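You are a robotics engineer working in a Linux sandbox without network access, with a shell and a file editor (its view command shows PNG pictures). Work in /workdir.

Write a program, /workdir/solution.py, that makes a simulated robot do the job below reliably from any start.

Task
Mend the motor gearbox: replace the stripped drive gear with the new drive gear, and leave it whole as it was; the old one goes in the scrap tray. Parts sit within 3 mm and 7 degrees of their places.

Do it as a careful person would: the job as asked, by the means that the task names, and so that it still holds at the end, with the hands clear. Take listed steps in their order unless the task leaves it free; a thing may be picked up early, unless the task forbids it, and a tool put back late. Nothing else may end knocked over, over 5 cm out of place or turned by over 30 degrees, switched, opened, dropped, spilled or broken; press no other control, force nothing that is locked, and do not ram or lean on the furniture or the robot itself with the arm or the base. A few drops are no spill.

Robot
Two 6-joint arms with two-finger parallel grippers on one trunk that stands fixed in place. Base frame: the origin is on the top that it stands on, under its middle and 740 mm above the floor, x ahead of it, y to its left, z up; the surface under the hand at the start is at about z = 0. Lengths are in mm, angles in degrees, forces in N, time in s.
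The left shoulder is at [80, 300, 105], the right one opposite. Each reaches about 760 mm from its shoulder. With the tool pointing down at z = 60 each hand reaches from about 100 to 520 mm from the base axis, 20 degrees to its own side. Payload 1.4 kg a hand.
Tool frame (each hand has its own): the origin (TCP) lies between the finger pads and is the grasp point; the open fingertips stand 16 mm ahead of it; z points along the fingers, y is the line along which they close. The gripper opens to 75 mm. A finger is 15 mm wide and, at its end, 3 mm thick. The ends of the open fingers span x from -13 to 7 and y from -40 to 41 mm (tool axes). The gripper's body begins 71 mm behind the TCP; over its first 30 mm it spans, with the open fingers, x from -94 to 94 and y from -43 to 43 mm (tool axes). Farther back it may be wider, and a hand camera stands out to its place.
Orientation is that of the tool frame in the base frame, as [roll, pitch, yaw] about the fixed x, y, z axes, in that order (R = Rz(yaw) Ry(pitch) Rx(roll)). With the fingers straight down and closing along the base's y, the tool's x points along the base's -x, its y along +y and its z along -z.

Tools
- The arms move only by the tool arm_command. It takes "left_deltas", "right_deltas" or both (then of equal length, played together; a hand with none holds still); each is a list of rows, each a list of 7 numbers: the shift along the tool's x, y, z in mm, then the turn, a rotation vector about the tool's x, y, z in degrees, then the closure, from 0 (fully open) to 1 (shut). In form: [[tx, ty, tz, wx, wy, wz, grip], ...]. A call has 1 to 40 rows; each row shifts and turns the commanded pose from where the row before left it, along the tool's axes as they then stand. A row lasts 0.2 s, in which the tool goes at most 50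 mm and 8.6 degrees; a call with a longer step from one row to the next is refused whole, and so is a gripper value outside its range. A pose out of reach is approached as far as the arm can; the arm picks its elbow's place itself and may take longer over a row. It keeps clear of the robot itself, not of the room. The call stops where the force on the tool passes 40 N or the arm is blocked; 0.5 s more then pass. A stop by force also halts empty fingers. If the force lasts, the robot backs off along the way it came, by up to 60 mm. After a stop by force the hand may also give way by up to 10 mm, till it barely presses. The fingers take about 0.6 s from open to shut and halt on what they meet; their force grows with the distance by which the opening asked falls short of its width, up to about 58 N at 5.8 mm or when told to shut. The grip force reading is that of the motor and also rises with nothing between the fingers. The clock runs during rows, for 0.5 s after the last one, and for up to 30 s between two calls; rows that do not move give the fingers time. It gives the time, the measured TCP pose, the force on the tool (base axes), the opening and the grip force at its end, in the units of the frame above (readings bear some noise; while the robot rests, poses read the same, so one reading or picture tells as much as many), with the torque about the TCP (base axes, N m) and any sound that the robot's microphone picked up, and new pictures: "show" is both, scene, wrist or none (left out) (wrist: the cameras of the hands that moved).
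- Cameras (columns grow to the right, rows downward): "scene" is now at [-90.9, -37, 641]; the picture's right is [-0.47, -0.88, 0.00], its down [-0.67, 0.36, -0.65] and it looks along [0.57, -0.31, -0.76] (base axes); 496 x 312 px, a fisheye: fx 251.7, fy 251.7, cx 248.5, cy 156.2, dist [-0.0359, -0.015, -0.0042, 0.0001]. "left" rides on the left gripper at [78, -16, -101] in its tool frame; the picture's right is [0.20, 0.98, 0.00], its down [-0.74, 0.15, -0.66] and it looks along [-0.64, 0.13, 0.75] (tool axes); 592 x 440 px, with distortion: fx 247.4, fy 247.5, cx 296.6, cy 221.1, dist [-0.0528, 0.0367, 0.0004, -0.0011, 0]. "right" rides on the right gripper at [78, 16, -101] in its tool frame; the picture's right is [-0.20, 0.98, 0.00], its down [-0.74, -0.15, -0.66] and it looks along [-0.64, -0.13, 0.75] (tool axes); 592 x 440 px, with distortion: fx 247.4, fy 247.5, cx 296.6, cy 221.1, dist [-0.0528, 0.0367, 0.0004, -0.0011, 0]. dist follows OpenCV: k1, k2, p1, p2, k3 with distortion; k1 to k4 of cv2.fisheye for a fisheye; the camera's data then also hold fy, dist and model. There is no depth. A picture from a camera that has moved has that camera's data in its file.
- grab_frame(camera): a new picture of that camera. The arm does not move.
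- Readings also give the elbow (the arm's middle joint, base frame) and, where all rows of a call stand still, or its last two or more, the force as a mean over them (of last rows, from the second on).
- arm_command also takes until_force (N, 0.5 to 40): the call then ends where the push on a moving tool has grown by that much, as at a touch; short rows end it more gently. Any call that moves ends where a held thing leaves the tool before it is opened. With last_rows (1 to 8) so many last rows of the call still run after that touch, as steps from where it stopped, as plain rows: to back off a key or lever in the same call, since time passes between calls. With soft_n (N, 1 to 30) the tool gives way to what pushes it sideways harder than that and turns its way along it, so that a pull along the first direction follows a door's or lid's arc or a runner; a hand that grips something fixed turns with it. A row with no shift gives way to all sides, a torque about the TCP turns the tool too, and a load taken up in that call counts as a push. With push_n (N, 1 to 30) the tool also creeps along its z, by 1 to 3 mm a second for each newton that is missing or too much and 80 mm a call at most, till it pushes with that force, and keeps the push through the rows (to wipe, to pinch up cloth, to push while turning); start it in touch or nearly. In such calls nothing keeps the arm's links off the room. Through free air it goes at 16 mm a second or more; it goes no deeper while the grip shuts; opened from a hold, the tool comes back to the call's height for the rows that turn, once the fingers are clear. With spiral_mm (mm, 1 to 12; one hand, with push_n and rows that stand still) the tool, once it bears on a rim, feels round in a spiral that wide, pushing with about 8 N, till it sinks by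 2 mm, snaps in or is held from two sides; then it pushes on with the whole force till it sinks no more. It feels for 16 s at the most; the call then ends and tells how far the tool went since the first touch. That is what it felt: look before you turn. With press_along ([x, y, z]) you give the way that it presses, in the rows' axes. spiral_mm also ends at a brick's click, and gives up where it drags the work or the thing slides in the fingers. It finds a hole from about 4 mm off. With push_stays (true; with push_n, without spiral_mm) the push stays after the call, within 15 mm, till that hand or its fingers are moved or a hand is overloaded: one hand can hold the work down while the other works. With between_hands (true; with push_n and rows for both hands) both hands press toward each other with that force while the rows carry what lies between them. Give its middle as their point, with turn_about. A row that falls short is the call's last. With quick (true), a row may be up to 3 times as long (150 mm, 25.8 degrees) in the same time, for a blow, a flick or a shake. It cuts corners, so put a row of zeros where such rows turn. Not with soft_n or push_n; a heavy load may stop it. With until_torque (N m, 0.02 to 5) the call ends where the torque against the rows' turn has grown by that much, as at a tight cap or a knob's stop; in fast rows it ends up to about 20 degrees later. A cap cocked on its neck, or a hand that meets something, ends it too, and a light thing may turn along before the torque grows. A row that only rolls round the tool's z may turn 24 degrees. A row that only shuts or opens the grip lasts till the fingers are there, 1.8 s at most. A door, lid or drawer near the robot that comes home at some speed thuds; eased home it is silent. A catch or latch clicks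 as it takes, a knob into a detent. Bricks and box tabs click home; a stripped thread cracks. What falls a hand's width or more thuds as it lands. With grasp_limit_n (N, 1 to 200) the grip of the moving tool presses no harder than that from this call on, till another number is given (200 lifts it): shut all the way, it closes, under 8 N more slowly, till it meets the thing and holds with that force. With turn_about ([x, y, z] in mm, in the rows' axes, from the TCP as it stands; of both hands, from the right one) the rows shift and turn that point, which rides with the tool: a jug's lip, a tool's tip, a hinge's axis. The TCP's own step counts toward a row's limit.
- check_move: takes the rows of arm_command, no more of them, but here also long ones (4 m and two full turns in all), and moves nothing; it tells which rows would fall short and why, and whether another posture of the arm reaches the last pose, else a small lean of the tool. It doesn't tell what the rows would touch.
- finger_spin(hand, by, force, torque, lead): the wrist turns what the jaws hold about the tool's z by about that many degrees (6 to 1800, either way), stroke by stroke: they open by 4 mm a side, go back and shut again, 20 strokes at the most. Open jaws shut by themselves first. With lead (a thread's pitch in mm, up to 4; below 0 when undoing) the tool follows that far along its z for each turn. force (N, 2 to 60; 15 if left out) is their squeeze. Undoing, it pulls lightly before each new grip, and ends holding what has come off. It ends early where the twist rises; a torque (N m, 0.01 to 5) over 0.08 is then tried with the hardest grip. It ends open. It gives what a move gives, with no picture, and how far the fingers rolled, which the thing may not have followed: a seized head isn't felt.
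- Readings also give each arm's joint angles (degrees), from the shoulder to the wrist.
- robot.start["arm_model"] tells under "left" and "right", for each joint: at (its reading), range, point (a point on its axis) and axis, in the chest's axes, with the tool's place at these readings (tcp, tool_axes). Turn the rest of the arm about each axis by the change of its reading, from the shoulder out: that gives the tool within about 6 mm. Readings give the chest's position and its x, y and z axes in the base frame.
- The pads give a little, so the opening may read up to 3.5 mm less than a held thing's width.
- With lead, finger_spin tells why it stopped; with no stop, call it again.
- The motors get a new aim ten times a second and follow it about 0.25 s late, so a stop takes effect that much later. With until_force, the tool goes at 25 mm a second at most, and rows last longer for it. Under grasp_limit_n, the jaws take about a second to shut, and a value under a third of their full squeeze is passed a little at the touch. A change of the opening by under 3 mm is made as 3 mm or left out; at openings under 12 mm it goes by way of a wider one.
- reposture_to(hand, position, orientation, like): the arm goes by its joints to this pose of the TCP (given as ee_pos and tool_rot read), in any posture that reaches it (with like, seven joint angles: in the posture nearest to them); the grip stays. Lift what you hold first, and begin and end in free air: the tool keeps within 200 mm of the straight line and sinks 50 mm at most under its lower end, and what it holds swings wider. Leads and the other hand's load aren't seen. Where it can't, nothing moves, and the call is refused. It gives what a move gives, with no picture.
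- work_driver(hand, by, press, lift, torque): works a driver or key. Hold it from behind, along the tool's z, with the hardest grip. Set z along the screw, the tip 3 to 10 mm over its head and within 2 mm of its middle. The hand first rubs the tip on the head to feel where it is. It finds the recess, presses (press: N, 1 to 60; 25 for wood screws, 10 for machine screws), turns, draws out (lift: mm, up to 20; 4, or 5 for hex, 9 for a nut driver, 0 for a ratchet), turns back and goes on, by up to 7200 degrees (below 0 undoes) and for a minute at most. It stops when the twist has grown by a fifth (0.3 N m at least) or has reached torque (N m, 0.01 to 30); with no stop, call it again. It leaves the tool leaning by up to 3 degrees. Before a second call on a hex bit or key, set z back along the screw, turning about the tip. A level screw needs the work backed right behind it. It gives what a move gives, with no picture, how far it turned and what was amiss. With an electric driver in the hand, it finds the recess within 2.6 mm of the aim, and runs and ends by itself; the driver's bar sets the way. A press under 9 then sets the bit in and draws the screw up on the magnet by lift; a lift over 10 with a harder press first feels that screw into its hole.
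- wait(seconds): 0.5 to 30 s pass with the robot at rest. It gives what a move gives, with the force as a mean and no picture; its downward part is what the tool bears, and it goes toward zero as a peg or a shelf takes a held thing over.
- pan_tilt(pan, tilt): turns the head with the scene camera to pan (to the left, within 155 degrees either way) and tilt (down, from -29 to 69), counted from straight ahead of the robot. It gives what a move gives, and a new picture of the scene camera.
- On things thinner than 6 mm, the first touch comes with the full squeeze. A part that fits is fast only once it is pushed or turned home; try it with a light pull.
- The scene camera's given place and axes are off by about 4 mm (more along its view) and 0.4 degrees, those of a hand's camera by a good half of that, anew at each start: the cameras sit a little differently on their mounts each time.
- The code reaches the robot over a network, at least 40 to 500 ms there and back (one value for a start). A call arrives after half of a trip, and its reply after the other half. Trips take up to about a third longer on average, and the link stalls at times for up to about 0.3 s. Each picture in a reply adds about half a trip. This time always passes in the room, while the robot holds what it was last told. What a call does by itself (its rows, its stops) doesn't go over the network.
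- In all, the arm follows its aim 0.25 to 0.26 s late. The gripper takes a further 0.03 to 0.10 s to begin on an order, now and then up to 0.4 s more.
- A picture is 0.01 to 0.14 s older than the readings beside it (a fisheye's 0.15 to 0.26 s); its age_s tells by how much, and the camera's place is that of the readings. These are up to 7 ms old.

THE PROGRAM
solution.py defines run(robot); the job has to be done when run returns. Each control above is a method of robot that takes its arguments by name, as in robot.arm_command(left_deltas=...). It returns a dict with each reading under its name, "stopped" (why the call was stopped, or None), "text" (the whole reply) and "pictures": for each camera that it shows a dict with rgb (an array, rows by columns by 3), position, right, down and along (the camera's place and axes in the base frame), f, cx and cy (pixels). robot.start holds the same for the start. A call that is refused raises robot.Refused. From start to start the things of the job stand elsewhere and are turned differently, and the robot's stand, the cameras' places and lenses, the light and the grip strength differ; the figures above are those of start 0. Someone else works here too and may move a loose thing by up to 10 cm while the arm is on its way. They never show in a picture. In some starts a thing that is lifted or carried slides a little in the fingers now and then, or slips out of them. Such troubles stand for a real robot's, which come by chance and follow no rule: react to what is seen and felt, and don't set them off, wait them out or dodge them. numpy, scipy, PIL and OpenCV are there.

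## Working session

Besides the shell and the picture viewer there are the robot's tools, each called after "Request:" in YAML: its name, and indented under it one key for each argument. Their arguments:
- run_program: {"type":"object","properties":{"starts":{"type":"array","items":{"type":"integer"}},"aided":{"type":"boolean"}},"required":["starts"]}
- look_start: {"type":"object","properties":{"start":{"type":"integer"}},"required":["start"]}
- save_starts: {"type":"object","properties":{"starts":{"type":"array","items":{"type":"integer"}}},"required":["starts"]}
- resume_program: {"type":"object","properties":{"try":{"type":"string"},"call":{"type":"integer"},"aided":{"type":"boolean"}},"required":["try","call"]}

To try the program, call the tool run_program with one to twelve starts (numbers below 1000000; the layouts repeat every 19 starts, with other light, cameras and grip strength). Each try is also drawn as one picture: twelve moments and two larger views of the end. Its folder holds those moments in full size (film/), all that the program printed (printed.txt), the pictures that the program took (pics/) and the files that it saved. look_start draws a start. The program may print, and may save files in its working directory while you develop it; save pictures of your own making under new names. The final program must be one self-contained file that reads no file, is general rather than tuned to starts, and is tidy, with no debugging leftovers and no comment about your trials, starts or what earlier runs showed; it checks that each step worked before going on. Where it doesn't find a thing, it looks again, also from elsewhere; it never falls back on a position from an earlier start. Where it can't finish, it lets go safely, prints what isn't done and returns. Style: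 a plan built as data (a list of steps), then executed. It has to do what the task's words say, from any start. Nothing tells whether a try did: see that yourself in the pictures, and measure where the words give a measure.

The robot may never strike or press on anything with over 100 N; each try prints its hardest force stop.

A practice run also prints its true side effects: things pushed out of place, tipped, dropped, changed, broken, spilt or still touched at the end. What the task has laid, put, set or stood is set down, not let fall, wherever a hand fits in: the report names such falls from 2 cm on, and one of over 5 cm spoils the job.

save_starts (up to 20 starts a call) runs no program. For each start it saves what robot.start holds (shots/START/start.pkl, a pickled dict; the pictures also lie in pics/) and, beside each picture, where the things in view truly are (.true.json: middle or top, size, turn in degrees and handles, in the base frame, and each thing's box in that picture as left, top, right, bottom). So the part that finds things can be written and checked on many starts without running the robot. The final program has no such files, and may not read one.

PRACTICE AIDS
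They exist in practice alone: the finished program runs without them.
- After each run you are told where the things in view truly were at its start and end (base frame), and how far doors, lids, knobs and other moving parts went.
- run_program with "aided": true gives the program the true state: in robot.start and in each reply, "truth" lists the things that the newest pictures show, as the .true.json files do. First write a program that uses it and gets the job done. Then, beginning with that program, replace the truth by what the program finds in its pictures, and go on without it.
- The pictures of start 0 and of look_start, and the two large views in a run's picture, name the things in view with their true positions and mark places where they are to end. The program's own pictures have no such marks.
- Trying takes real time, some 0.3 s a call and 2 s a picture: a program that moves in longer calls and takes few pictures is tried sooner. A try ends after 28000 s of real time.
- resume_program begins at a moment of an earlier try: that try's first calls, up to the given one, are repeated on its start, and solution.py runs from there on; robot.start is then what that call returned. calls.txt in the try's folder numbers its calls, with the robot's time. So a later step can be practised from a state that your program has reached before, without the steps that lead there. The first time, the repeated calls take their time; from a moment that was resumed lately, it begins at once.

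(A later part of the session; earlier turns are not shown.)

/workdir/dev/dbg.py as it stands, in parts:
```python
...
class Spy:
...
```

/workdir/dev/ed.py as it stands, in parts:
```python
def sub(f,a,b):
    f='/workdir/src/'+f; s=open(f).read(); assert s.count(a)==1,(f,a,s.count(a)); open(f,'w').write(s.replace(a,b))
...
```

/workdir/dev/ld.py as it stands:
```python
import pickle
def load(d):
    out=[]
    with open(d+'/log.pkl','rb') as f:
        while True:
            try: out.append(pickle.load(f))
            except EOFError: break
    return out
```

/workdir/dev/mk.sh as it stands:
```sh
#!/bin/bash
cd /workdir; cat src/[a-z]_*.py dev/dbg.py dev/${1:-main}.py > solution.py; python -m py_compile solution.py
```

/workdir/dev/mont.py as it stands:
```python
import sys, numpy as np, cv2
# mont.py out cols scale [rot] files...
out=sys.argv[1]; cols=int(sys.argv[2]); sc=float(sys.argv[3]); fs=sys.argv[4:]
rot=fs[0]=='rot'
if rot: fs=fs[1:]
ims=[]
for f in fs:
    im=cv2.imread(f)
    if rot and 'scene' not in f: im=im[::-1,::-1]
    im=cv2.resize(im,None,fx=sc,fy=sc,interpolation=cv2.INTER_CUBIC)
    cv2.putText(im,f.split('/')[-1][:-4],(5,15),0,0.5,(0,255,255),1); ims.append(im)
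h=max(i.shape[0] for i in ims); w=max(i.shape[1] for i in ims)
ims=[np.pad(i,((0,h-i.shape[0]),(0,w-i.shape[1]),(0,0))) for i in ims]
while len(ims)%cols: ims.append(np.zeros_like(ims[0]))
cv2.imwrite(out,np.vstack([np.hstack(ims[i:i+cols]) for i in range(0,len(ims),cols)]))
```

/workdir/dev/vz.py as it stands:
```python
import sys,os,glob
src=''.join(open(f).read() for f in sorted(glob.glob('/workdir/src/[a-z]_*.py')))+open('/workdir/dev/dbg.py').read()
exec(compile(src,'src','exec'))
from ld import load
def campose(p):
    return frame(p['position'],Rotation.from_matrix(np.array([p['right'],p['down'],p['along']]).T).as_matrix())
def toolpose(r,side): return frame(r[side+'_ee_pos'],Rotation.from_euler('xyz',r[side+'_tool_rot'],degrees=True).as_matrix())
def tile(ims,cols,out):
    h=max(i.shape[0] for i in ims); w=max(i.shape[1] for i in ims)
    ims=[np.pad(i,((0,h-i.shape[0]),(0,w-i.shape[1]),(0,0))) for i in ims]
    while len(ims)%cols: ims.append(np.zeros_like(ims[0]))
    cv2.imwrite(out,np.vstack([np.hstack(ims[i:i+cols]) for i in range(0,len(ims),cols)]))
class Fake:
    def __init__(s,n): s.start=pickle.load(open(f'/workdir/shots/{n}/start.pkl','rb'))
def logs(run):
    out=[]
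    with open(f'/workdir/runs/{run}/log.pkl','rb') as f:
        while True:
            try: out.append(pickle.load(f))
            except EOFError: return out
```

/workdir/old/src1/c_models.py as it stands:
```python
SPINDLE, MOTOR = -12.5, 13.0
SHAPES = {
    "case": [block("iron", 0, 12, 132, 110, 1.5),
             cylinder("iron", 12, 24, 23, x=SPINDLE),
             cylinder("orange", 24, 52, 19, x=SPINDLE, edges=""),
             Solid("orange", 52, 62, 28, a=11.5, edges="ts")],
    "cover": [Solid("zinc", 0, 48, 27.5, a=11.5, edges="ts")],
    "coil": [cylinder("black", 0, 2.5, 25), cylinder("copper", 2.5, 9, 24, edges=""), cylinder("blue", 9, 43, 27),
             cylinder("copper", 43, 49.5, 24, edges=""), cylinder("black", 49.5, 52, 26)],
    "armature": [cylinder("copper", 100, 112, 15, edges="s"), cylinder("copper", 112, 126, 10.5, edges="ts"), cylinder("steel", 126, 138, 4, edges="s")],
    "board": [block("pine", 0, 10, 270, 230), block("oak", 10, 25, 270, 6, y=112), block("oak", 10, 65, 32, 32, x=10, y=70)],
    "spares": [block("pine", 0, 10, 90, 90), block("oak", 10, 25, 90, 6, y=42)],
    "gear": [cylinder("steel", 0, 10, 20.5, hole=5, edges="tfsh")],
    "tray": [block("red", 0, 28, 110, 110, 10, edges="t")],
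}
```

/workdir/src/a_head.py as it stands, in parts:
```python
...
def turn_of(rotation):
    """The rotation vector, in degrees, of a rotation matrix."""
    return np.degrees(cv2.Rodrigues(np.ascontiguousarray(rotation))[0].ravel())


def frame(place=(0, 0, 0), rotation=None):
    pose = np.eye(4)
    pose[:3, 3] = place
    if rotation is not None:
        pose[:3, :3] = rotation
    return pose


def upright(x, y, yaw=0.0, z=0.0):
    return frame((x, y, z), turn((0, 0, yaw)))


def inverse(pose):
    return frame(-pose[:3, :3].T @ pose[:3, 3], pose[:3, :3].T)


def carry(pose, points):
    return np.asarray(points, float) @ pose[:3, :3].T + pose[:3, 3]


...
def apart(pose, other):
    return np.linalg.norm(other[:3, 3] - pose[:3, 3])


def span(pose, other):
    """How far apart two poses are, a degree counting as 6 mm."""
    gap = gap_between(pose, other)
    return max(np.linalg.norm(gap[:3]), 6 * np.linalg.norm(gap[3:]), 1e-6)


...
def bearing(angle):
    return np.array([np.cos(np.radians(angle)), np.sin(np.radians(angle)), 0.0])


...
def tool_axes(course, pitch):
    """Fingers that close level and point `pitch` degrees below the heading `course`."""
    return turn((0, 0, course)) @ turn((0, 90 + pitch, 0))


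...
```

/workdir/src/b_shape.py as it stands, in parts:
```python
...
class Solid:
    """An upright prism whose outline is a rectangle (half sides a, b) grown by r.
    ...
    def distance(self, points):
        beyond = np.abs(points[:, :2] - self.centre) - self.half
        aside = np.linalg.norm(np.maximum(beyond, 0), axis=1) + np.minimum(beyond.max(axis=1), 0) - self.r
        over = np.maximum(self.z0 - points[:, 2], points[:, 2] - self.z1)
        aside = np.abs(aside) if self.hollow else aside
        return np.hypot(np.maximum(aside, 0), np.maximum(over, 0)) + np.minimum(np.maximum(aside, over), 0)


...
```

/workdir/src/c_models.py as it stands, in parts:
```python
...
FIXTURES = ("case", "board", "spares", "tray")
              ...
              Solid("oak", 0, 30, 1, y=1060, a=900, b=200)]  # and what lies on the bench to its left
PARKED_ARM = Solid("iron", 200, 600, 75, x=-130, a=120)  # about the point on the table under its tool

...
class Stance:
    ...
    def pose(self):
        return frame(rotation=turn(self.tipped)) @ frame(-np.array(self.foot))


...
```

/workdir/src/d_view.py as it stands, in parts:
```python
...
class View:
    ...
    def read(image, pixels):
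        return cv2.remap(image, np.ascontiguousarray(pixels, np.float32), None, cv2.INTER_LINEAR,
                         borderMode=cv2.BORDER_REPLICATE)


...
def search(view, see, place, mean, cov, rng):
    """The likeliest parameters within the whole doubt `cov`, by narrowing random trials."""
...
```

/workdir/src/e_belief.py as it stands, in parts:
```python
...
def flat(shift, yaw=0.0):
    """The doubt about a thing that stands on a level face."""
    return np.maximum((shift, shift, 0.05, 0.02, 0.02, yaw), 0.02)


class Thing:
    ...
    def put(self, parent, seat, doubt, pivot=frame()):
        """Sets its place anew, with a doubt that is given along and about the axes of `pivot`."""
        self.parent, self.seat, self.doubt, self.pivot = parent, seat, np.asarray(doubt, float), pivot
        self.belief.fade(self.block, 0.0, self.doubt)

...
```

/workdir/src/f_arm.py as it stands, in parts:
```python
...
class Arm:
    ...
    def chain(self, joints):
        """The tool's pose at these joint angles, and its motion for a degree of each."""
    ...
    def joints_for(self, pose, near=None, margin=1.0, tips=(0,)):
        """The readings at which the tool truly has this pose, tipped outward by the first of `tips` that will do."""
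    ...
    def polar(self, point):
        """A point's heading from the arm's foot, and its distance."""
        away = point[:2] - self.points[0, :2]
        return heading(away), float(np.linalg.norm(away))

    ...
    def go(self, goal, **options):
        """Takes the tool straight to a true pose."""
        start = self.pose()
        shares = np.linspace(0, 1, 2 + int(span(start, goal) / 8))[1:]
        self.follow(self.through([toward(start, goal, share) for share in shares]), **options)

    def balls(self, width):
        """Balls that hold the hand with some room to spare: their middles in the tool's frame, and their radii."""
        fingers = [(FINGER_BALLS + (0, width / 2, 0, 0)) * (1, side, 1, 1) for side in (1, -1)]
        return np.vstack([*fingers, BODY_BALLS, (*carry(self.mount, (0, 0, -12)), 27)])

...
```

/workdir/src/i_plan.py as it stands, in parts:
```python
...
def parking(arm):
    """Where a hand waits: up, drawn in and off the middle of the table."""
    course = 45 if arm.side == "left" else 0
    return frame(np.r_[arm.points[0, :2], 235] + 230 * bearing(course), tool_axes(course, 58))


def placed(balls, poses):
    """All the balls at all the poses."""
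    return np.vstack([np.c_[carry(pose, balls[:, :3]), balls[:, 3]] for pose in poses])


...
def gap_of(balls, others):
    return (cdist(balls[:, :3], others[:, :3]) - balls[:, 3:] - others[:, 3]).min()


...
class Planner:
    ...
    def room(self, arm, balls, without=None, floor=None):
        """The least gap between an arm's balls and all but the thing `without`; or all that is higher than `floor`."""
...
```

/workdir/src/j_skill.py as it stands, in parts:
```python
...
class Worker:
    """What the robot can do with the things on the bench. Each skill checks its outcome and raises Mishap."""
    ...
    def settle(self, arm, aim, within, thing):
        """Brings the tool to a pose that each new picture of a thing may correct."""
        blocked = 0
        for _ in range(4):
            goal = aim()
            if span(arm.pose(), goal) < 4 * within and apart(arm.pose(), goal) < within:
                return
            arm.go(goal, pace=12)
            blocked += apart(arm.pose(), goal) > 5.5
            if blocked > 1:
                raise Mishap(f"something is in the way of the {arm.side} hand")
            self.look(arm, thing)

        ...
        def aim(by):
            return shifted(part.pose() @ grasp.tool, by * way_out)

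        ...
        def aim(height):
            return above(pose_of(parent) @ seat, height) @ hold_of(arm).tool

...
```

```bash
cd /workdir; grep -A3 -B8 "out of reach'\|out of reach," runs/019_start46/notes.txt | cut -c1-520 | head -40; for r in 39 45; do echo; grep -B14 -m1 "slipped" runs/019_start$r/notes.txt | cut -c1-260; done;  grep -B12 -m1 "not where" runs/019_start41/notes.txt | cut -c1-260
```

```text
  #86 arm_command 7 {'show': 'wrist'} t 402.9 left [316.5, 161.0, 90.2] F [-0.2, 0.4, 0.3] w 60.5 0.1  
LOOK 86 left 0.5s case 0.72 bearing 0.75 old gear 0.46 new gear 0.59 board 1.00 spares 0.95 moved [ 0.5  0.  -0.1 -0.1 -0.   0.1]  ERR case[ 2.  -1.2  0.1] t0/0.0 old gear[ 1.6 -0.9  0.1] t0/0.0
<< settle [ 0.2  0.2 -0.6 -0.1 -0.3 -0. ] 1s
  #87 arm_command 4 {'show': 'wrist'} t 405.4 left [316.4, 161.1, 90.4] F [0.7, 0.1, 0.2] w 41.8 50.2  
  #88 arm_command 8 {'show': 'wrist'} t 408.1 left [317.2, 161.8, 139.8] F [1.2, 0.1, -1.6] w 41.8 49.6  
LOOK 88 left 1.9s case 0.74 bearing 0.79 old gear 0.61 new gear 0.60 board 0.99 spares 0.97 tray 0.72 moved [-0.4 -0.3 -0.5  0.   0.1 -0.1] held [-0.3  0.3  0.   0.   0.3  0. ] ERR case[ 2.  -1.2  0.1] t0/0.0 old gear[ 2.6 -0.1  0. ] t0/0.5
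>> put left tray #88
>> park right #88
  #89 arm_command 23 {'show': 'wrist'} t 420.4 left [277.1, -171.1, 66.2] F [-1.8, 3.3, -1.5] w 41.8 50.4  ['left hand out of reach, approached as far as the arm can: row 22 (row 22: the arm would meet the other arm; short by 3.0 mm and 0.0 degrees)', "left joints allow a turn about the tool's z of: [0.0, -110.0]"]
!! put left tray the left hand halted: out of reach
!! move old gear tray the left hand halted: out of reach
>> regain #89
--
  #96 arm_command 6 {'show': 'wrist'} t 447.9 left [176.0, -8.2, 26.3] F [-0.8, 0.3, -0.5] w 60.7 0.1  
LOOK 96 left 0.3s old gear 0.57 new gear 0.56 spares 0.98 moved [ 0.1 -0.  -0.2 -0.   0.1  0. ]  ERR old gear[ 1.5 -0.3  0. ] t0/0.0
<< settle [-0.4 -0.1  0.8 -0.3  0.1 -0.2] 0s
  #97 arm_command 4 {'show': 'wrist'} t 450.1 left [176.5, -7.6, 24.7] F [-0.1, 0.3, 0.0] w 41.7 50.1  
  #98 arm_command 6 {'show': 'wrist'} t 452.4 left [177.2, -7.3, 54.2] F [-0.2, -0.4, -1.7] w 41.7 50.4  
LOOK 98 left 0.4s case 0.80 old gear 0.70 new gear 0.70 spares 0.99 moved [-0.6  0.3 -0.5  0.1  0.1 -0.1] held [0.2 0.2 0.2 0.  0.5 0. ] ERR old gear[1.8 0.  0.3] t0/0.9
>> put left tray #98
>> park right #98
  #99 arm_command 15 {'show': 'wrist'} t 461.8 left [262.0, -168.6, 68.4] F [-0.9, 1.5, -1.8] w 41.7 50.2  ['left hand out of reach, approached as far as the arm can: row 12 (row 12: the arm would meet the other arm; short by 6.0 mm and 0.0 degrees)', "left joints allow a turn about the tool's z of: [0.0, -110.0]"]
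!! put left tray the left hand halted: out of reach
!! move old gear tray the left hand halted: out of reach
>> regain #99

>> settle left 3 new gear #108
  #109 arm_command 3 {'show': 'wrist'} t 402.4 left [324.7, -56.0, 72.5] F [0.0, 0.9, -0.5] w 60.5 0.1  
LOOK 109 left 0.3s case 0.63 new gear 0.52 spares 0.98 tray 0.57 moved [-1.2 -1.   0.  -0.1  0.1 -0.1]  ERR new gear[2.9 0.9 0.1] t0/0.0 spares[ 2.7  1.9 -0. ] t0/0.0
  #110 arm_command 2 {'show': 'wrist'} t 403.8 left [325.0, -54.5, 66.3] F [-0.3, 2.3, 0.0] w 60.5 0.1  
LOOK 110 left 0.2s case 0.66 new gear 0.52 spares 0.95 tray 0.54 moved [-0.1 -0.2  0.1 -0.  -0.  -0. ]  ERR new gear[2.8 0.9 0.1] t0/0.0 spares[ 2.7  1.9 -0. ] t0/0.0
<< settle [-1.5 -0.7 -1.7 -0.  -0.1 -0.2] 1s
>> settle left 1.3 new gear #110
  #111 arm_command 6 {'show': 'wrist'} t 405.9 left [326.6, -54.8, 41.4] F [-0.2, -0.2, -0.9] w 60.5 0.0  
LOOK 111 left 0.2s case 0.65 new gear 0.40 spares 0.96 moved [ 0.1  0.2 -0.2  0.   0.   0. ]  ERR new gear[2.8 0.8 0.1] t0/0.0 spares[ 2.7  1.9 -0. ] t0/0.0
  #112 arm_command 2 {'show': 'wrist'} t 407.1 left [326.2, -54.7, 38.1] F [0.2, 1.5, 0.7] w 60.5 0.1  
LOOK 112 left 0.1s case 0.64 new gear 0.38 spares 0.95 moved [ 0.2 -0.  -0.1 -0.   0.  -0. ]  ERR new gear[2.8 0.8 0.1] t0/0.0 spares[ 2.7  1.9 -0. ] t0/0.0
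<< settle [ 0.3 -0.3 -0.  -0.   0.   0. ] 0s
  #113 arm_command 4 {'show': 'wrist'} t 408.6 left [326.6, -54.6, 38.4] F [-1.1, 0.0, 0.0] w 41.6 57.0  
  #114 arm_command 6 {'show': 'wrist'} t 410.4 left [327.7, -55.5, 68.0] F [-0.3, -1.6, 0.0] w 0.0 41.5 stopped in row 6 (left hand): the held thing left the tool; the commanded pose is now the measured one ["left joints allow a turn about the tool's z of: [12
!! take left new gear the new gear slipped from the fingers

>> settle left 3 new gear #93
  #94 arm_command 2 {'show': 'wrist'} t 403.2 left [388.4, -43.8, 68.9] F [-2.0, 0.9, -0.7] w 60.7 0.1  
LOOK 94 left 0.3s old gear 0.73 new gear 0.65 spares 0.97 tray 0.49 moved [ 0.1 -0.1  0.1 -0.1 -0.   0. ]  ERR new gear[-1.   2.3  0.1] t0/0.0 spares[-1.5  2.2  0. ] t0/0.0
<< settle [-0.5  0.   2.1 -0.4  0.   0.3] 0s
>> settle left 1.3 new gear #94
  #95 arm_command 6 {'show': 'wrist'} t 405.5 left [389.9, -45.8, 41.4] F [0.7, -0.8, 0.1] w 60.7 0.1  
LOOK 95 left 0.4s old gear 0.69 new gear 0.57 spares 1.00 tray 0.55 moved [0.6 0.9 0.2 0.  0.1 0.1]  ERR new gear[-1.1  2.2  0.1] t0/0.0 spares[-1.6  2.1  0. ] t0/0.0
  #96 arm_command 2 {'show': 'wrist'} t 407.4 left [388.1, -44.5, 37.3] F [-0.6, 1.4, 0.1] w 60.7 0.1  
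LOOK 96 left 0.2s old gear 0.67 new gear 0.59 spares 1.00 tray 0.55 moved [ 0.   0.3  0.1  0.   0.  -0. ]  ERR new gear[-1.2  2.2  0.1] t0/0.0 spares[-1.6  2.1  0. ] t0/0.0
  #97 arm_command 1 {'show': 'wrist'} t 408.7 left [388.0, -44.6, 36.6] F [-2.0, 1.3, -0.5] w 60.7 0.0  
LOOK 97 left 0.3s old gear 0.73 new gear 0.61 spares 0.98 tray 0.57 moved [ 0.3  0.3  0.  -0.   0.1  0. ]  ERR new gear[-1.2  2.1  0.1] t0/0.0 spares[-1.7  2.   0. ] t0/0.0
<< settle [0.1 1.2 0.3 0.1 0.  0.2] 1s
  #98 arm_command 4 {'show': 'wrist'} t 410.7 left [388.4, -44.5, 37.0] F [-0.1, 0.7, -1.0] w 41.9 56.0  
  #99 arm_command 6 {'show': 'wrist'} t 413.0 left [389.7, -44.4, 68.6] F [-1.0, 1.3, 0.0] w 0.0 33.8 stopped in row 6 (left hand): the held thing left the tool; the commanded pose is now the measured one ["left joints allow a turn about the tool's z of: [140.
!! take left new gear the new gear slipped from the fingers
LOOK 77 left 2.0s cover 0.76 coil 0.88 armature 0.81 spacer 0.43 board 0.99 rest 0.70 moved [ 0.5 -0.4 -0.  -0.1 -0.1 -0.1] held [ 0.5  0.   0.4 -0.  -0.1  0. ] ERR spacer[ 4.9  2.9 -0.7] t1/0.4 board[ 4.3  2.6 -0. ] t0/0.0
>> settle left 3 board #77
  #78 arm_command 5 {'show': 'wrist'} t 316.9 left [236.1, 448.7, 35.8] F [0.3, 0.2, 0.0] w 18.6 60.0  
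LOOK 78 left 1.3s cover 0.72 coil 0.88 armature 0.87 spacer 0.60 board 0.76 rest 0.69 moved [-0.   0.2  0.1 -0.  -0.1  0.1] held [ 0.2  0.1  0.2  0.  -0.1 -0. ] ERR spacer[ 4.8  2.4 -0.4] t0/0.2 board[ 4.5  2.5 -0. ] t0/0.0
<< settle [ 0.2 -0.1 -1.  -0.1  0.1  0. ] 1s
>> lower left 7 True #78
  #79 arm_command 5 {'show': 'wrist'} t 319.8 left [236.5, 448.8, 28.6] F [-1.1, 0.0, 4.1] w 18.6 59.8  
LOOK 79 left 0.8s cover 0.75 coil 0.91 armature 0.98 board 1.00 rest 0.66 moved [ 0.1  0.3  0.2  0.  -0.   0. ] held [0. 0. 0. 0. 0. 0.] ERR board[ 4.5  2.5 -0. ] t0/0.0
<< lower [ 0.8  0.  -0.3 -0.2  0.2  0.1] 1s
  #80 arm_command 4 {} t 322.0 left [236.6, 449.1, 28.6] F [0.4, -0.4, -0.3] w 37.6 0.0  
  #81 arm_command 6 {'show': 'wrist'} t 324.1 left [236.8, 448.9, 58.1] F [0.4, 0.4, 0.6] w 37.6 0.0  
LOOK 81 left 2.0s cover 0.80 coil 0.74 armature 0.79 spacer 0.02 board 0.99 rest 0.70 moved [-0.3 -0.1 -0.3 -0.   0.1  0. ]  ERR spacer[ 5.4  2.5 -0.4] t0/0.0 board[ 4.5  2.4 -0. ] t0/0.0
!! put left board the spacer is not where it was
```

```bash
cd /workdir; grep -H "^#.*slipped" runs/01[0-69]_start*/printed.txt | sed 's/runs.//; s/.printed.txt//' | cut -c1-120; python dev/mont.py /tmp/m.png 2 0.7 runs/019_start39/v11[24].jpg runs/019_start45/v09[79].jpg runs/019_start41/v0{79,81}.jpg; ls runs/019_start39/pics | sed -n '1,3p;100,104p'; grep -n "114\|113" runs/019_start39/calls.txt | head -4 | cut -c1-300
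```

```text
015_start0:#40 put left rest - the armature slipped from the fingers
015_start8:#182 take left cover - the cover slipped from the fingers
016_start20:#193 put left case - the coil slipped from the fingers
016_start20:#203 put left case - the coil slipped from the fingers
019_start39:#114 take left new gear - the new gear slipped from the fingers
019_start42:#74 put left board - the ratchet slipped from the fingers
019_start43:#67 put left board - the bearing slipped from the fingers
019_start45:#99 take left new gear - the new gear slipped from the fingers
000_left.json
000_left.png
000_right.json
070_left.png
071_left.json
071_left.png
073_left.json
073_left.png
113:113 408.6 s arm_command
114:114 410.4 s arm_command
```

View /tmp/m.png

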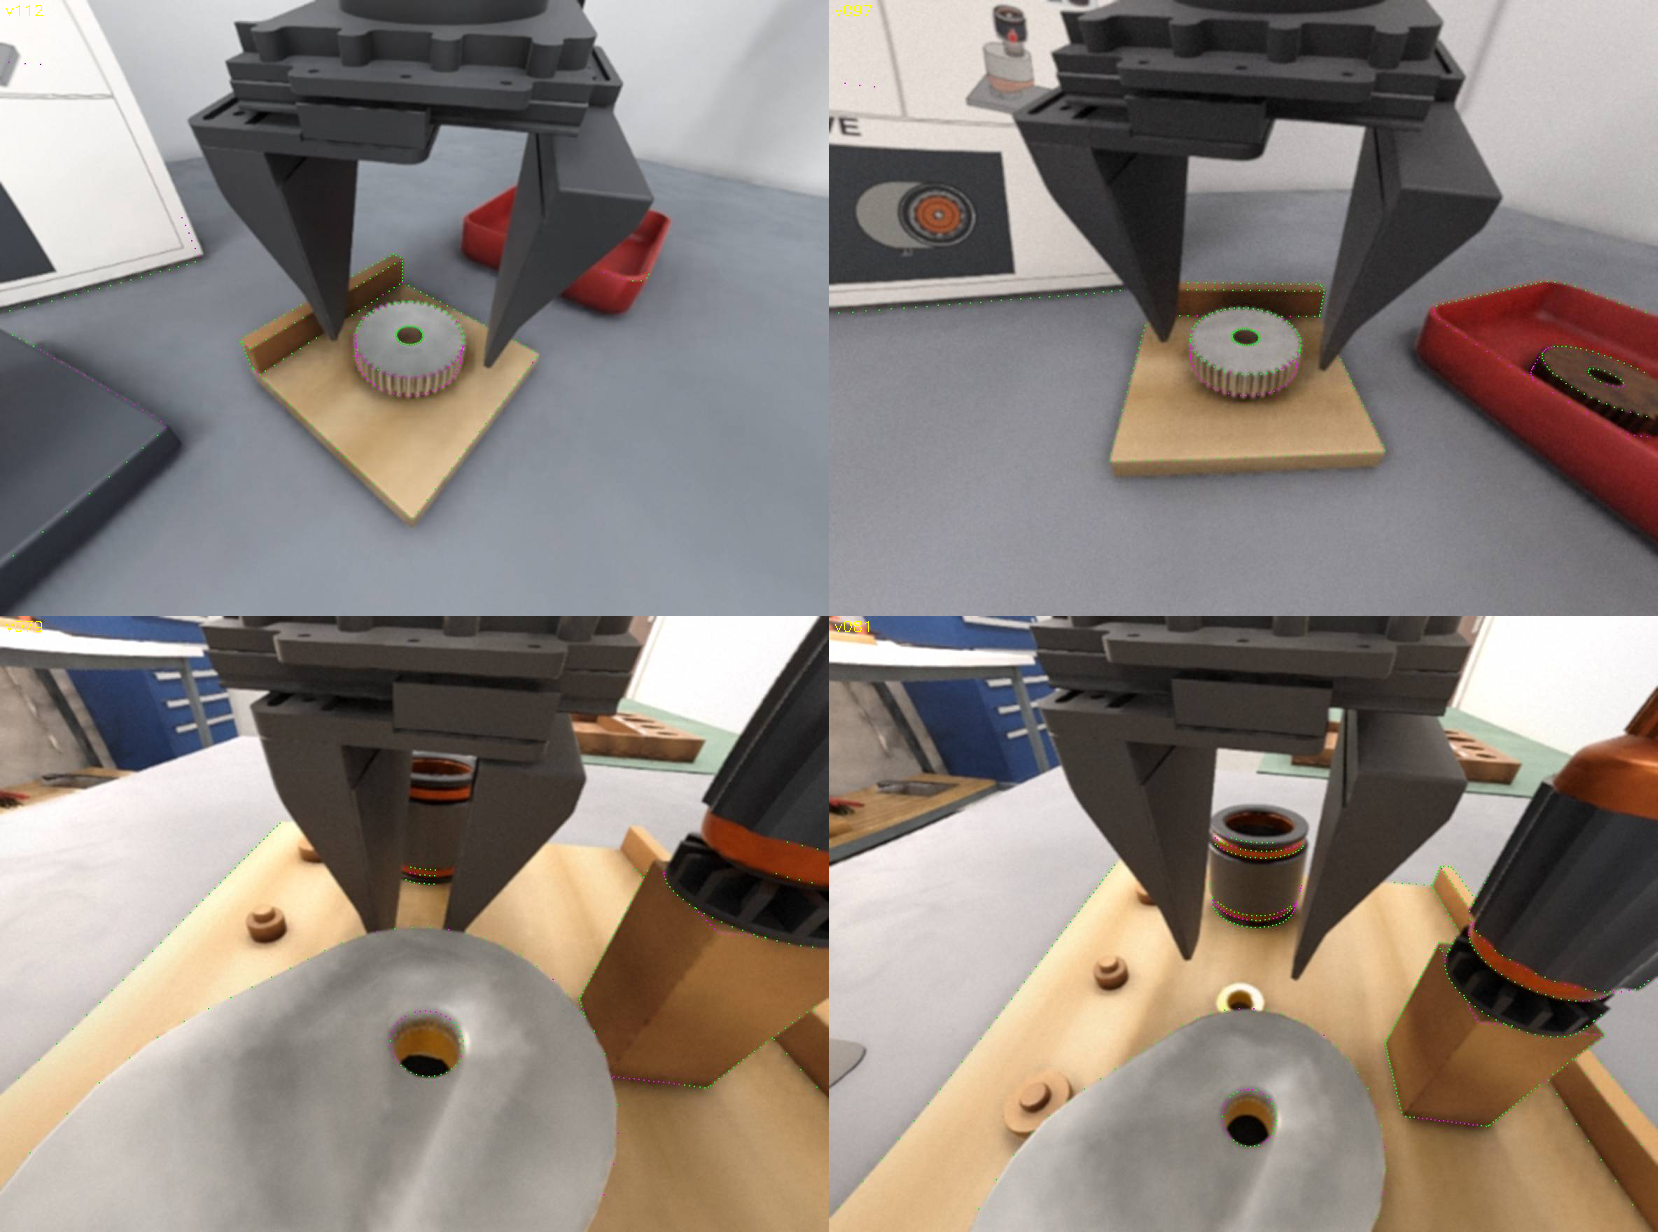

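```bash
cd /workdir; grep -n 'gear": ring\|def ring' -A1 /tmp/src_v*/c_models.py | cut -c1-200; grep -B3 -A3 "lower left 3 True" runs/019_start3[6-9]/notes.txt | grep -A3 -B3 "w 41" | cut -c1-200 | head -30; sed -n 1,12p runs/019_start46/calls.txt | head -3
```

```text
/tmp/src_v2/c_models.py:65:def ring(width, height):
/tmp/src_v2/c_models.py-66-    return Stance(width, height - 5.5, RING_PITCHES), lying(width, height / 2)
--
/tmp/src_v2/c_models.py:78:    "old gear": ring(42.3, 7.5),
/tmp/src_v2/c_models.py:79:    "new gear": ring(42.3, 7.5),
/tmp/src_v2/c_models.py-80-}
runs/019_start38/notes.txt-LOOK 41 left 0.4s coil 0.68 armature 0.87 board 0.83 rest 0.73 moved [ 0.   0.9  0.1  0.1 -0.1  0.2] held [-0.   0.   0.1 -0.1  0.2 -0. ] ERR armature[ 1.   0.3 -0.4] t0/0.2
runs/019_start38/notes.txt-<< lower [ 0.6  0.1  0.2 -0.2  0.1  0.1] 0s
--
runs/019_start38/notes.txt-  #113 arm_command 3 {'show': 'wrist'} t 460.0 left [364.2, 127.5, 113.1] F [1.2, -1.2, -1.4] w 41.7 57.8  
runs/019_start38/notes.txt-LOOK 113 left 0.4s case 0.55 new gear 0.61 board 0.90 spares 0.95 moved [-0.3 -0.5  0.3 -0.   0.  -0.1] held [-0.2  0.2 -0.1 -0.   0.3  0. ] ERR case[-1.2 -0.4 -0. ] t0/0.0 
runs/019_start38/notes.txt-<< lower [-0.1 -0.1 -1.  -0.1  0.1 -0. ] 0s
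runs/019_start38/notes.txt:>> lower left 3 True #113
runs/019_start38/notes.txt-  #114 arm_command 9 {'show': 'wrist'} t 463.3 left [364.0, 128.2, 84.5] F [0.1, -0.3, 4.4] w 41.7 57.9  
runs/019_start38/notes.txt-LOOK 114 left 0.4s case 0.62 new gear 0.34 board 0.76 spares 0.99 moved [-0.1 -0.3  0.1 -0.1  0.   0. ] held [-0.2  0.2 -0.  -0.   0.   0. ] ERR case[-1.2 -0.5 -0. ] t0/0.0 
runs/019_start38/notes.txt-<< lower [-0.   0.1  0.5 -0.3 -0.5  0.1] 0s
--
--
runs/019_start39/notes.txt-LOOK 42 left 0.3s coil 0.74 armature 0.91 board 0.99 rest 0.68 moved [ 0.3 -0.2  0.4  0.  -0.1 -0. ] held [-0.2  0.1 -0.2 -0.   0.1  0. ] ERR armature[ 1.5  2.4 -0.4] t0/0.1
runs/019_start39/notes.txt-<< lower [-0.5  0.1  0.2  0.1 -0.   0.1] 0s
--
runs/019_start39/notes.txt-  #132 arm_command 3 {'show': 'wrist'} t 478.7 left [372.8, 124.5, 118.2] F [0.8, -0.6, -0.8] w 41.6 57.2  
runs/019_start39/notes.txt-LOOK 132 left 1.4s case 0.73 cover 0.33 bearing 0.78 new gear 0.67 board 0.99 spares 0.94 moved [ 0.   0.2  0.1  0.  -0.   0. ] held [ 0.5  0.   0.3 -0.   0.4 -0. ] ERR case
runs/019_start39/notes.txt-<< lower [ 0.4 -0.1  0.5 -0.  -0.1  0.1] 1s
runs/019_start39/notes.txt:>> lower left 3 True #132
runs/019_start39/notes.txt-  #133 arm_command 9 {'show': 'wrist'} t 482.5 left [372.6, 124.5, 87.3] F [-1.5, 0.6, 2.6] w 41.6 57.2  
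runs/019_start39/notes.txt-LOOK 133 left 1.4s case 0.72 cover 0.62 bearing 0.70 new gear 0.43 board 0.99 spares 0.94 moved [-0.1 -0.1  0.4  0.  -0.  -0. ] held [ 0.4  0.1  0.3 -0.   0.1  0. ] ERR case
runs/019_start39/notes.txt-<< lower [ 0.1  0.1 -0.1  0.  -0.1  0.2] 2s
--
1 5.5 s arm_command
2 9.2 s arm_command
3 10.9 s pan_tilt
```

```bash
cd /workdir/dev; OMP_NUM_THREADS=1 python - <<'E'
from vz import *
import glob
# true toe heights on the gear at the take from the spares, and slide in the fingers afterwards
for run in sorted(os.listdir('../runs')):
    if not run.startswith(('016','019')): continue
    N=open(f'../runs/{run}/notes.txt').read().split('\n')
    i=next(k for k,l in enumerate(N) if l.startswith('>> take') and 'new gear' in l)
    j=next(k for k in range(i,len(N)) if N[k].startswith(('>> put','!!')))
    s=[l for l in N[i:j] if l.startswith('<< settle')][-1]; c=[l for l in N[i:j] if 'arm_command' in l][-2:]; lk=[l for l in N[i:j] if l.startswith('LOOK')][-1]
    print(run,N[i][8:14],s[10:45],[re.search(r'F .*? w \S+ \S+',x).group(0) for x in c],re.search(r'held \[.*?\]|$',lk).group(0))
E
```

```text
016_start16 left n [0.4 0.1 0.3 0.1 0.  0.1] 2s ['F [1.1, -1.1, -0.6] w 42.3 58.0', 'F [-2.9, 2.7, -2.0] w 42.3 57.6'] held [-0.1  0.  -0.1 -0.1  0.3 -0. ]
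016_start17 left n [ 0.4  0.3 -0.9  0.1  0.   0.1] 2s ['F [-1.0, 1.0, -0.4] w 42.0 55.7', 'F [-0.3, 0.0, -1.0] w 42.0 55.6'] held [ 0.2  0.1  0.1 -0.   0.3  0. ]
016_start18 left n [ 0.2 -0.2 -0.8 -0.2  0.1  0.2] 0s ['F [0.7, 0.4, 0.6] w 42.3 58.9', 'F [-0.2, 0.6, -0.4] w 42.3 59.2'] held [ 0.2  0.   0.1 -0.   0.2 -0. ]
016_start19 left n [-0.1 -0.4  0.4 -0.1 -0.1 -0. ] 1s ['F [-0.2, -0.4, -0.8] w 41.6 57.5', 'F [-1.1, 1.4, -1.0] w 41.6 58.2'] held [-0.   0.  -0.1 -0.1  0.3  0. ]
016_start20 left n [ 0.3  0.2  1.1 -0.1 -0.2  0. ] 0s ['F [0.1, -0.4, -0.6] w 41.7 57.1', 'F [-0.1, -0.1, -1.5] w 41.7 57.1'] held [ 0.3  0.2  0.2 -0.1  0.3  0. ]
016_start21 right  [-1.6 -0.3 -2.  -0.1  0.2  0.1] 1s ['F [-0.1, 0.2, -0.5] w 42.0 55.2', 'F [-0.1, 0.7, -1.5] w 42.0 54.7'] held [-0.  -0.1 -0.2  0.   0.3  0. ]
016_start22 left n [-0.2 -0.2 -1.3 -0.1  0.1 -0.1] 3s ['F [0.1, -0.6, 0.0] w 42.1 60.5', 'F [-0.2, -0.3, -1.6] w 42.1 60.4'] held [-0.3  0.1 -0.3 -0.   0.2 -0. ]
016_start23 left n [ 0.2 -0.3  4.9 -0.5 -0.3 -0.1] 1s ['F [-1.4, 1.0, 0.1] w 42.2 55.2', 'F [-1.2, 0.8, -1.1] w 42.2 55.1'] held [ 0.8  0.2  0.6 -0.1  0.3  0. ]
016_start24 left n [ 0.4  0.6 -2.9  0.4  0.  -0. ] 2s ['F [0.0, 0.5, 1.3] w 42.6 57.9', 'F [-0.4, 0.2, -1.0] w 42.6 58.1'] held [-0.5  0.1 -0.4 -0.1  0.3  0. ]
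016_start25 right  [ 0.1 -0.3  0.9 -0.1 -0.2 -0.2] 1s ['F [-0.4, -0.1, -0.2] w 41.8 57.0', 'F [0.3, 0.5, -1.6] w 41.8 56.9'] held [ 0.1 -0.1  0.1  0.   0.2  0. ]
016_start26 left n [ 0.8 -0.7  2.6 -0.3 -0.2  0.1] 3s ['F [-0.2, 1.5, 0.6] w 42.3 55.7', 'F [-1.3, 1.3, -0.6] w 42.3 55.7'] held [-0.2  0.1 -0.1 -0.1  0.3  0. ]
016_start27 left n [ 0.2 -0.4 -1.  -0.2 -0.1 -0.1] 1s ['F [1.3, -0.4, 0.2] w 42.2 50.0', 'F [-0.1, -0.1, -0.9] w 42.2 49.9'] held [ 0.3  0.1  0.1 -0.   0.3  0. ]
019_start36 left n [-0.5  0.8 -0.7  0.1  0.1  0.1] 1s ['F [-0.6, -0.7, 0.4] w 42.0 56.3', 'F [0.4, -0.7, -0.8] w 42.0 55.2'] held [ 0.3  0.1  0.1 -0.   0.3 -0. ]
019_start37 left n [ 0.3 -0.3  0.9 -0.2  0.1 -0.1] 0s ['F [0.7, -0.2, 0.7] w 42.3 59.0', 'F [0.5, 0.3, -1.9] w 42.3 58.8'] held [ 0.2  0.1  0.1 -0.1  0.2  0. ]
019_start38 left n [ 0.1  0.4 -0.2  0.2  0.1 -0. ] 2s ['F [-1.6, 2.2, -2.4] w 41.7 57.9', 'F [-0.4, 0.8, -1.5] w 41.7 58.1'] held [-0.1  0.1 -0.1 -0.1  0.3  0. ]
019_start39 left n [ 0.3 -0.3 -0.  -0.   0.   0. ] 0s ['F [-1.1, 0.0, 0.0] w 41.6 57.0', 'F [-0.3, -1.6, 0.0] w 0.0 41.5'] 
019_start40 right  [-0.5  0.9  0.5  0.1  0.   0.1] 0s ['F [0.0, -0.5, -0.2] w 41.8 54.9', 'F [0.0, 0.0, -1.7] w 41.8 55.2'] held [ 0.3 -0.1  0.2  0.1  0.1  0. ]
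019_start41 left n [ 1.2  0.   0.3 -0.1 -0.3  0. ] 6s ['F [0.0, 0.1, 0.2] w 41.9 60.0', 'F [0.2, -0.8, -2.1] w 41.9 59.7'] held [ 0.1  0.1 -0.  -0.1  0.2  0. ]
019_start42 left n [ 0.5 -0.8 -1.2 -0.2 -0.1 -0. ] 1s ['F [-1.3, 0.4, 0.2] w 42.5 55.0', 'F [-1.7, 1.6, -1.8] w 42.5 55.6'] held [ 0.1  0.   0.  -0.   0.1  0. ]
019_start43 left n [ 0.7  0.2  0.8 -0.2  0.1 -0.2] 2s ['F [0.8, -0.2, 0.4] w 42.4 58.4', 'F [-0.5, 1.3, -1.1] w 42.4 58.4'] held [ 0.3  0.   0.1 -0.1  0.2 -0. ]
019_start44 right  [-0.9  0.  -0.4  0.   0.2 -0.1] 2s ['F [0.1, -0.7, 0.4] w 41.7 56.7', 'F [-0.9, 0.3, -1.2] w 41.7 56.8'] held [-0.1 -0.2  0.1  0.   0.3 -0. ]
019_start45 left n [0.1 1.2 0.3 0.1 0.  0.2] 1s ['F [-0.1, 0.7, -1.0] w 41.9 56.0', 'F [-1.0, 1.3, 0.0] w 0.0 33.8'] 
019_start46 left n [ 0.  -0.4  1.2 -0.3  0.  -0.1] 0s ['F [0.4, -0.7, -0.5] w 42.1 49.8', 'F [0.9, -0.8, -1.2] w 42.1 49.4'] held [ 0.1  0.1  0.  -0.   0.1  0. ]
019_start47 left n [ 0.4 -0.5 -1.9 -0.1 -0.2  0.1] 2s ['F [0.4, -0.2, -0.5] w 42.4 60.0', 'F [0.7, -0.9, -2.5] w 42.4 60.7'] held [ 0.1  0.1 -0.  -0.1  0.3  0. ]
```

```bash
cd /workdir/dev; OMP_NUM_THREADS=1 python - <<'E'
import re,os,numpy as np,collections
R=collections.defaultdict(list); bad=[]
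for run in sorted(os.listdir('../runs')):
    if not run.startswith(('016','019')): continue
    N=open(f'../runs/{run}/notes.txt').read().split('\n')
    for k,l in enumerate(N):
        if l.startswith('>> settle'): start=k; w=l.split()[3]; name=' '.join(l.split()[4:-1])
        if l.startswith('<< settle'):
            v=np.array(re.search(r'\[(.*)\]',l).group(1).split(),float); n=sum('arm_command' in x for x in N[start:k]); R[w].append([np.linalg.norm(v[:3]),n,*v[:3]])
            if np.linalg.norm(v[:3])>float(w)+0.9: bad.append((run,start,w,name,v[:3],n))
for w,a in R.items():
    a=np.array(a); print(w,len(a),'iters',np.bincount(a[:,1].astype(int)),'over',(a[:,0]>float(w)).sum(),np.percentile(a[:,0],[50,90,99]).round(1))
for b in bad: print(b)
E
awk 'NR>=1' ../runs/016_start23/notes.txt | grep -A14 "settle left 1.3 new gear" | cut -c1-200
```

```text
3 491 iters [215 246  21   6   3] over 3 [1.7 2.7 3. ]
1.3 345 iters [  0 174  70  44  57] over 27 [1.  1.3 2.7]
0.9 191 iters [ 0 53 43 36 59] over 47 [0.7 1.7 3.1]
('016_start16', 166, '1.3', 'cover', array([ 1. , -0.4,  2. ]), 4)
('016_start16', 360, '0.9', 'case', array([0.1, 0.4, 3.1]), 4)
('016_start16', 403, '0.9', 'case', array([-0. , -0.4,  2.9]), 4)
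('016_start16', 446, '0.9', 'case', array([ 0.4, -0. , -1.9]), 4)
('016_start16', 532, '0.9', 'case', array([2.5, 0.7, 1.5]), 4)
('016_start16', 650, '0.9', 'case', array([ 1.5, -0.4, -1.6]), 4)
('016_start19', 458, '0.9', 'case', array([-1. ,  1.4, -0.8]), 4)
('016_start20', 116, '1.3', 'armature', array([ 2.3, -0.3,  1.3]), 4)
('016_start20', 393, '0.9', 'case', array([-0.8, -0.4, -2.2]), 4)
('016_start21', 339, '1.3', 'new gear', array([-1.6, -0.3, -2. ]), 4)
('016_start21', 356, '0.9', 'case', array([0.5, 2.8, 1.3]), 4)
('016_start21', 526, '0.9', 'case', array([-1.5,  2. , -0. ]), 4)
('016_start21', 585, '0.9', 'case', array([0.3, 0.2, 1.9]), 4)
('016_start22', 134, '0.9', 'rest', array([1.5, 0.6, 1. ]), 4)
('016_start22', 528, '0.9', 'case', array([2.3, 1.3, 2.2]), 4)
('016_start22', 586, '0.9', 'case', array([ 1.3, -1.7,  1.2]), 4)
('016_start23', 353, '1.3', 'new gear', array([ 0.2, -0.3,  4.9]), 4)
('016_start24', 353, '1.3', 'new gear', array([ 0.4,  0.6, -2.9]), 4)
('016_start24', 370, '0.9', 'case', array([ 1.8, -0.6, -0.1]), 4)
('016_start24', 587, '0.9', 'case', array([-1.3, -0. , -1.8]), 4)
('016_start26', 340, '1.3', 'new gear', array([ 0.8, -0.7,  2.6]), 4)
('019_start36', 455, '1.3', 'bearing', array([-1.4, -2. , -1.5]), 4)
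('019_start37', 385, '0.9', 'case', array([-0.9,  0.6, -1.5]), 4)
('019_start38', 306, '1.3', 'old gear', array([-0.7,  1.1, -1.8]), 4)
('019_start40', 307, '1.3', 'old gear', array([-0.3, -0.3, -2.3]), 4)
('019_start41', 654, '0.9', 'case', array([-0.7,  0.2, -1.8]), 4)
('019_start42', 200, '1.3', 'bearing', array([-1. ,  1.5, -1.7]), 4)
('019_start44', 478, '0.9', 'case', array([-1.2, -1.2, -0.9]), 4)
('019_start45', 300, '3', 'tray', array([ 1.3, -1. ,  5.1]), 4)
>> settle left 1.3 new gear #107
  #108 arm_command 6 {'show': 'wrist'} t 439.9 left [356.0, -42.6, 32.8] F [0.5, -1.3, -0.2] w 60.4 0.1  
LOOK 108 left 0.3s new gear 0.34 spares 0.88 moved [ 0.4  0.2 -0.3 -0.   0.   0.1]  ERR new gear[-0.7  0.5  0. ] t0/0.0 spares[-1.   0.6  0. ] t0/0.0
  #109 arm_command 2 {'show': 'wrist'} t 441.4 left [357.1, -44.1, 40.7] F [-1.5, 0.8, -1.0] w 60.4 0.0  
LOOK 109 left 0.2s new gear 0.41 spares 0.90 moved [ 0.   0.3 -0.1  0.   0.   0. ]  ERR new gear[-0.7  0.4  0. ] t0/0.0 spares[-1.   0.6  0. ] t0/0.0
  #110 arm_command 2 {'show': 'wrist'} t 442.8 left [358.1, -44.9, 39.8] F [-2.4, 2.7, -0.1] w 60.4 0.0  
LOOK 110 left 0.1s new gear 0.42 spares 0.86 moved [-0.1 -0.3  0.2 -0.1  0.  -0. ]  ERR new gear[-0.8  0.4  0. ] t0/0.0 spares[-1.   0.6  0. ] t0/0.0
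  #111 arm_command 2 {'show': 'wrist'} t 444.1 left [358.0, -43.8, 39.6] F [0.0, 0.6, 1.3] w 60.4 0.0  
LOOK 111 left 0.1s new gear 0.44 spares 0.89 moved [-0.2 -0.3  0.1 -0.  -0.  -0.1]  ERR new gear[-0.8  0.4  0. ] t0/0.0 spares[-1.   0.6  0. ] t0/0.0
<< settle [ 0.2 -0.3  4.9 -0.5 -0.3 -0.1] 1s
  #112 arm_command 4 {'show': 'wrist'} t 445.8 left [356.9, -43.5, 41.3] F [-1.4, 1.0, 0.1] w 42.2 55.2  
  #113 arm_command 5 {'show': 'wrist'} t 447.6 left [357.4, -42.3, 67.3] F [-1.2, 0.8, -1.1] w 42.2 55.1  
LOOK 113 left 1.8s old gear 0.90 new gear 0.64 spares 0.83 tray 0.38 moved [-0.1  0.3 -0.3  0.1  0.1 -0. ] held [ 0.8  0.2  0.6 -0.1  0.3  0. ] ERR new gear[-0.6 -0.7 -1.5] t0/0.3 spares[-1.1  0.5  0.
>> put left case #113
>> park right #113
```

```bash
cd /workdir; cat > dev/e8.py <<'E'
def run(robot):
    global SPY
    SPY = Spy(robot); w = Worker(SPY); L, R = w.bench.arms
    for k in FIXTURES: w.bench.things[k].put(None, upright(3000, 0), flat(1))
    w.planner.room0 = w.planner.room
    L.go(frame((300, 200, 235), tool_axes(0, 58)), look=False)
    for course, rad, z in ((0, 230, 235), (-14, 215, 250)):
        pk = frame(np.r_[R.points[0, :2], z] + rad * bearing(course), tool_axes(course, 58))
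        R.go(pk, look=False); print('park', course, rad, z, R.joints.round(), 'wall', w.planner.room(R, placed(R.balls(75), [pk])))
        for x, zz, pitch, dc in product((230, 290, 350), (60, 110), (80, 64), (0,)):
            for y in range(-100, -300, -15):
                goal = frame((x, y, zz), tool_axes(L.polar(np.array((x, y)))[0] + dc, pitch)); j = L.joints_for(goal)
                if j is None: txt = 'mine'; break
                st = inverse(L.aim) @ L.chain(j)[0]
                r = robot.check_move(left_deltas=[[*st[:3,3].tolist(), *turn_of(st[:3,:3]).tolist(), 0]])
                if 'short' in r['text']: txt = re.search(r'\(row 1: ([^;]*);|$', r['text']).group(1); break
            b = placed(L.balls(60), [goal]); loc = carry(inverse(upright(*pk[:2, 3], course)), b[:, :3])
            print(x, zz, pitch, 'y', y, txt, 'solid %.0f' % (PARKED_ARM.distance(loc) - b[:, 3]).min(), 'balls %.0f' % gap_of(b, placed(R.balls(75), [pk])))
E
dev/mk.sh e8; grep -n "Spy\b" dev/dbg.py dev/main.py | head -3
```

```text
dev/dbg.py:9:class Spy:
dev/main.py:61:    SPY = Spy(robot)
```

Request:
run_program:
  starts: [8]
  aided: true

```text
start 8: the program ran to its end; ended at 19 s after 105 calls; force stops 0; side effects: none; picture: runs/020_start8/film.png
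truly, at the start (base frame, mm): drill gear case middle [316.0, 153.0, 51.0], turned -107.0 degrees; drive gear middle [274.0, -7.0, 22.0], turned -87.0 degrees; armature middle [312.0, 140.0, 125.0], turned -107.0 degrees; field coil middle [312.0, 140.0, 136.0], turned -107.0 degrees; gear cover middle [316.0, 153.0, 86.0], turned -107.0 degrees; scrap top [280.0, -172.0, 4.0], turned -89.0 degrees; strip-down board middle [311.0, 412.0, 33.0], turned -91.0 degrees; scrap tray middle [280.0, -172.0, 14.0], turned -89.0 degrees; gearbox leaflet middle [556.0, 96.0, 133.0], turned -93.0 degrees; spares board middle [279.0, -7.0, 13.0], turned -87.0 degrees
truly, at the end (base frame, mm): drill gear case middle [316.0, 153.0, 51.0], turned -107.0 degrees; drive gear middle [274.0, -7.0, 22.0], turned -87.0 degrees; armature middle [312.0, 140.0, 125.0], turned -107.0 degrees; field coil middle [312.0, 140.0, 136.0], turned -107.0 degrees; gear cover middle [316.0, 153.0, 86.0], turned -107.0 degrees; scrap top [280.0, -172.0, 4.0], turned -89.0 degrees; scrap tray middle [280.0, -172.0, 14.0], turned -89.0 degrees; strip-down board middle [311.0, 412.0, 33.0], turned -91.0 degrees; spares board middle [279.0, -7.0, 13.0], turned -87.0 degrees; gearbox leaflet middle [556.0, 96.0, 133.0], turned -93.0 degrees
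park 0 230 235 [ -0. -23. 100.  71.  90.  -0.] wall 98.5
230 60 80 y -145 the arm would meet the other arm solid 7 balls 27
230 60 64 y -205 the arm would meet the other arm solid -10 balls 24
230 110 80 y -130 mine solid -5 balls 30
230 110 64 y -190 the arm would meet the other arm solid -32 balls 16
290 60 80 y -145 mine solid 9 balls 26
290 60 64 y -190 the arm would meet the other arm solid 5 balls 24
290 110 80 y -115 mine solid 8 balls 44
290 110 64 y -175 the arm would meet the other arm solid -26 balls 8
350 60 80 y -100 mine solid 69 balls 89
350 60 64 y -190 mine solid 11 balls 39
350 110 80 y -100 mine solid 50 balls 75
350 110 64 y -160 mine solid 7 balls 37
park -14 215 250 [-14. -25.  97.  76.  90.  -0.] wall 44.48403518622439
230 60 80 y -175 mine solid 17 balls 47
230 60 64 y -250 mine solid -16 balls 30
230 110 80 y -130 mine solid 28 balls 75
230 110 64 y -220 mine solid -26 balls 37
290 60 80 y -145 mine solid 54 balls 79
290 60 64 y -220 mine solid 10 balls 49
290 110 80 y -115 mine solid 59 balls 96
290 110 64 y -205 mine solid -10 balls 32
350 60 80 y -100 mine solid 116 balls 143
350 60 64 y -190 mine solid 48 balls 90
350 110 80 y -100 mine solid 102 balls 133
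350 110 64 y -160 mine solid 59 balls 90
```

```bash
cd /workdir; export OMP_NUM_THREADS=1; cat > /tmp/e.py <<'E'
import sys; sys.path.insert(0,'/workdir/dev')
from ed import *
sub('i_plan.py','''    course = 45 if arm.side == "left" else 0
    return frame(np.r_[arm.points[0, :2], 235] + 230 * bearing(course), tool_axes(course, 58))''','''    course = 45 if arm.side == "left" else -13
    return frame(np.r_[arm.points[0, :2], 245] + 220 * bearing(course), tool_axes(course, 58))''')
sub('c_models.py','PARKED_ARM = Solid("iron", 200, 600, 75, x=-130, a=120)','PARKED_ARM = Solid("iron", 200, 600, 85, x=-130, a=120)')
sub('j_skill.py','''        for _ in range(4):
            goal = aim()
            if span(arm.pose(), goal) < 4 * within and apart(arm.pose(), goal) < within:''','''        for leeway in within * np.array((1, 1, 1.1, 1.3, 1.5, 1.7, 2)):
            goal = aim()
            if span(arm.pose(), goal) < 4 * leeway and apart(arm.pose(), goal) < leeway:''')
E
python /tmp/e.py; cd dev; (python pl.py 0 1 2 3 4 5 6 7 8 > /tmp/pl_a.txt 2>&1 &) ; python pl.py 9 10 11 12 13 14 15 16 17 18 > /tmp/pl_b.txt 2>&1; cat /tmp/pl_a.txt /tmp/pl_b.txt | awk '{print $1,$2,$3,$4}' | tr '\n' ';'; grep -o "FAIL.*\|NOVANT [a-z]*\|[a-z]* [LR][^|]*VIA[^|]*" /tmp/pl_a.txt /tmp/pl_b.txt; grep -o "old g [^|]*" /tmp/pl_[ab].txt
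```

```text
0 60s room -3;1 55s room 12;2 59s room 12;3 54s room -2;4 56s room 10;5 56s room 10;6 57s room 9;7 64s room -1;8 59s room 7;9 55s room 13;10 62s room -2;11 64s room 9;12 56s room 13;13 54s room 9;14 55s room 11;15 50s room 12;16 59s room 11;17 60s room 11;18 48s room 12;/tmp/pl_a.txt:old g L346/0/p64>L548/0/p64 z137 
/tmp/pl_a.txt:old g R523/0/p64>R292/0/p64 z191 
/tmp/pl_a.txt:old g R403/0/p80>R255/0/p80 z171 
/tmp/pl_a.txt:old g L322/0/p64>L562/0/p64 z181 
/tmp/pl_a.txt:old g R451/0/p72>R328/0/p72 z169 
/tmp/pl_a.txt:old g R504/0/p64>R262/0/p64 z196 
/tmp/pl_a.txt:old g R435/0/p72>R256/0/p72 z176 
/tmp/pl_a.txt:old g L219/15/p64>L562/0/p64 z206 
/tmp/pl_a.txt:old g L289/0/p72>L517/0/p72 z195 
/tmp/pl_b.txt:old g R482/0/p72>R358/0/p72 z170 
/tmp/pl_b.txt:old g L328/0/p72>L516/0/p72 z137 
/tmp/pl_b.txt:old g L370/0/p64>L549/0/p64 z136 
/tmp/pl_b.txt:old g R511/0/p64>R305/0/p64 z191 
/tmp/pl_b.txt:old g R513/0/p64>R359/0/p64 z172 
/tmp/pl_b.txt:old g R537/0/p58>R357/0/p58 z182 
/tmp/pl_b.txt:old g R395/0/p80>R311/0/p80 z163 
/tmp/pl_b.txt:old g L384/0/p64>L553/0/p64 z172 
/tmp/pl_b.txt:old g L314/0/p72>L509/0/p72 z176 
/tmp/pl_b.txt:old g R483/0/p64>R291/0/p64 z179 
```

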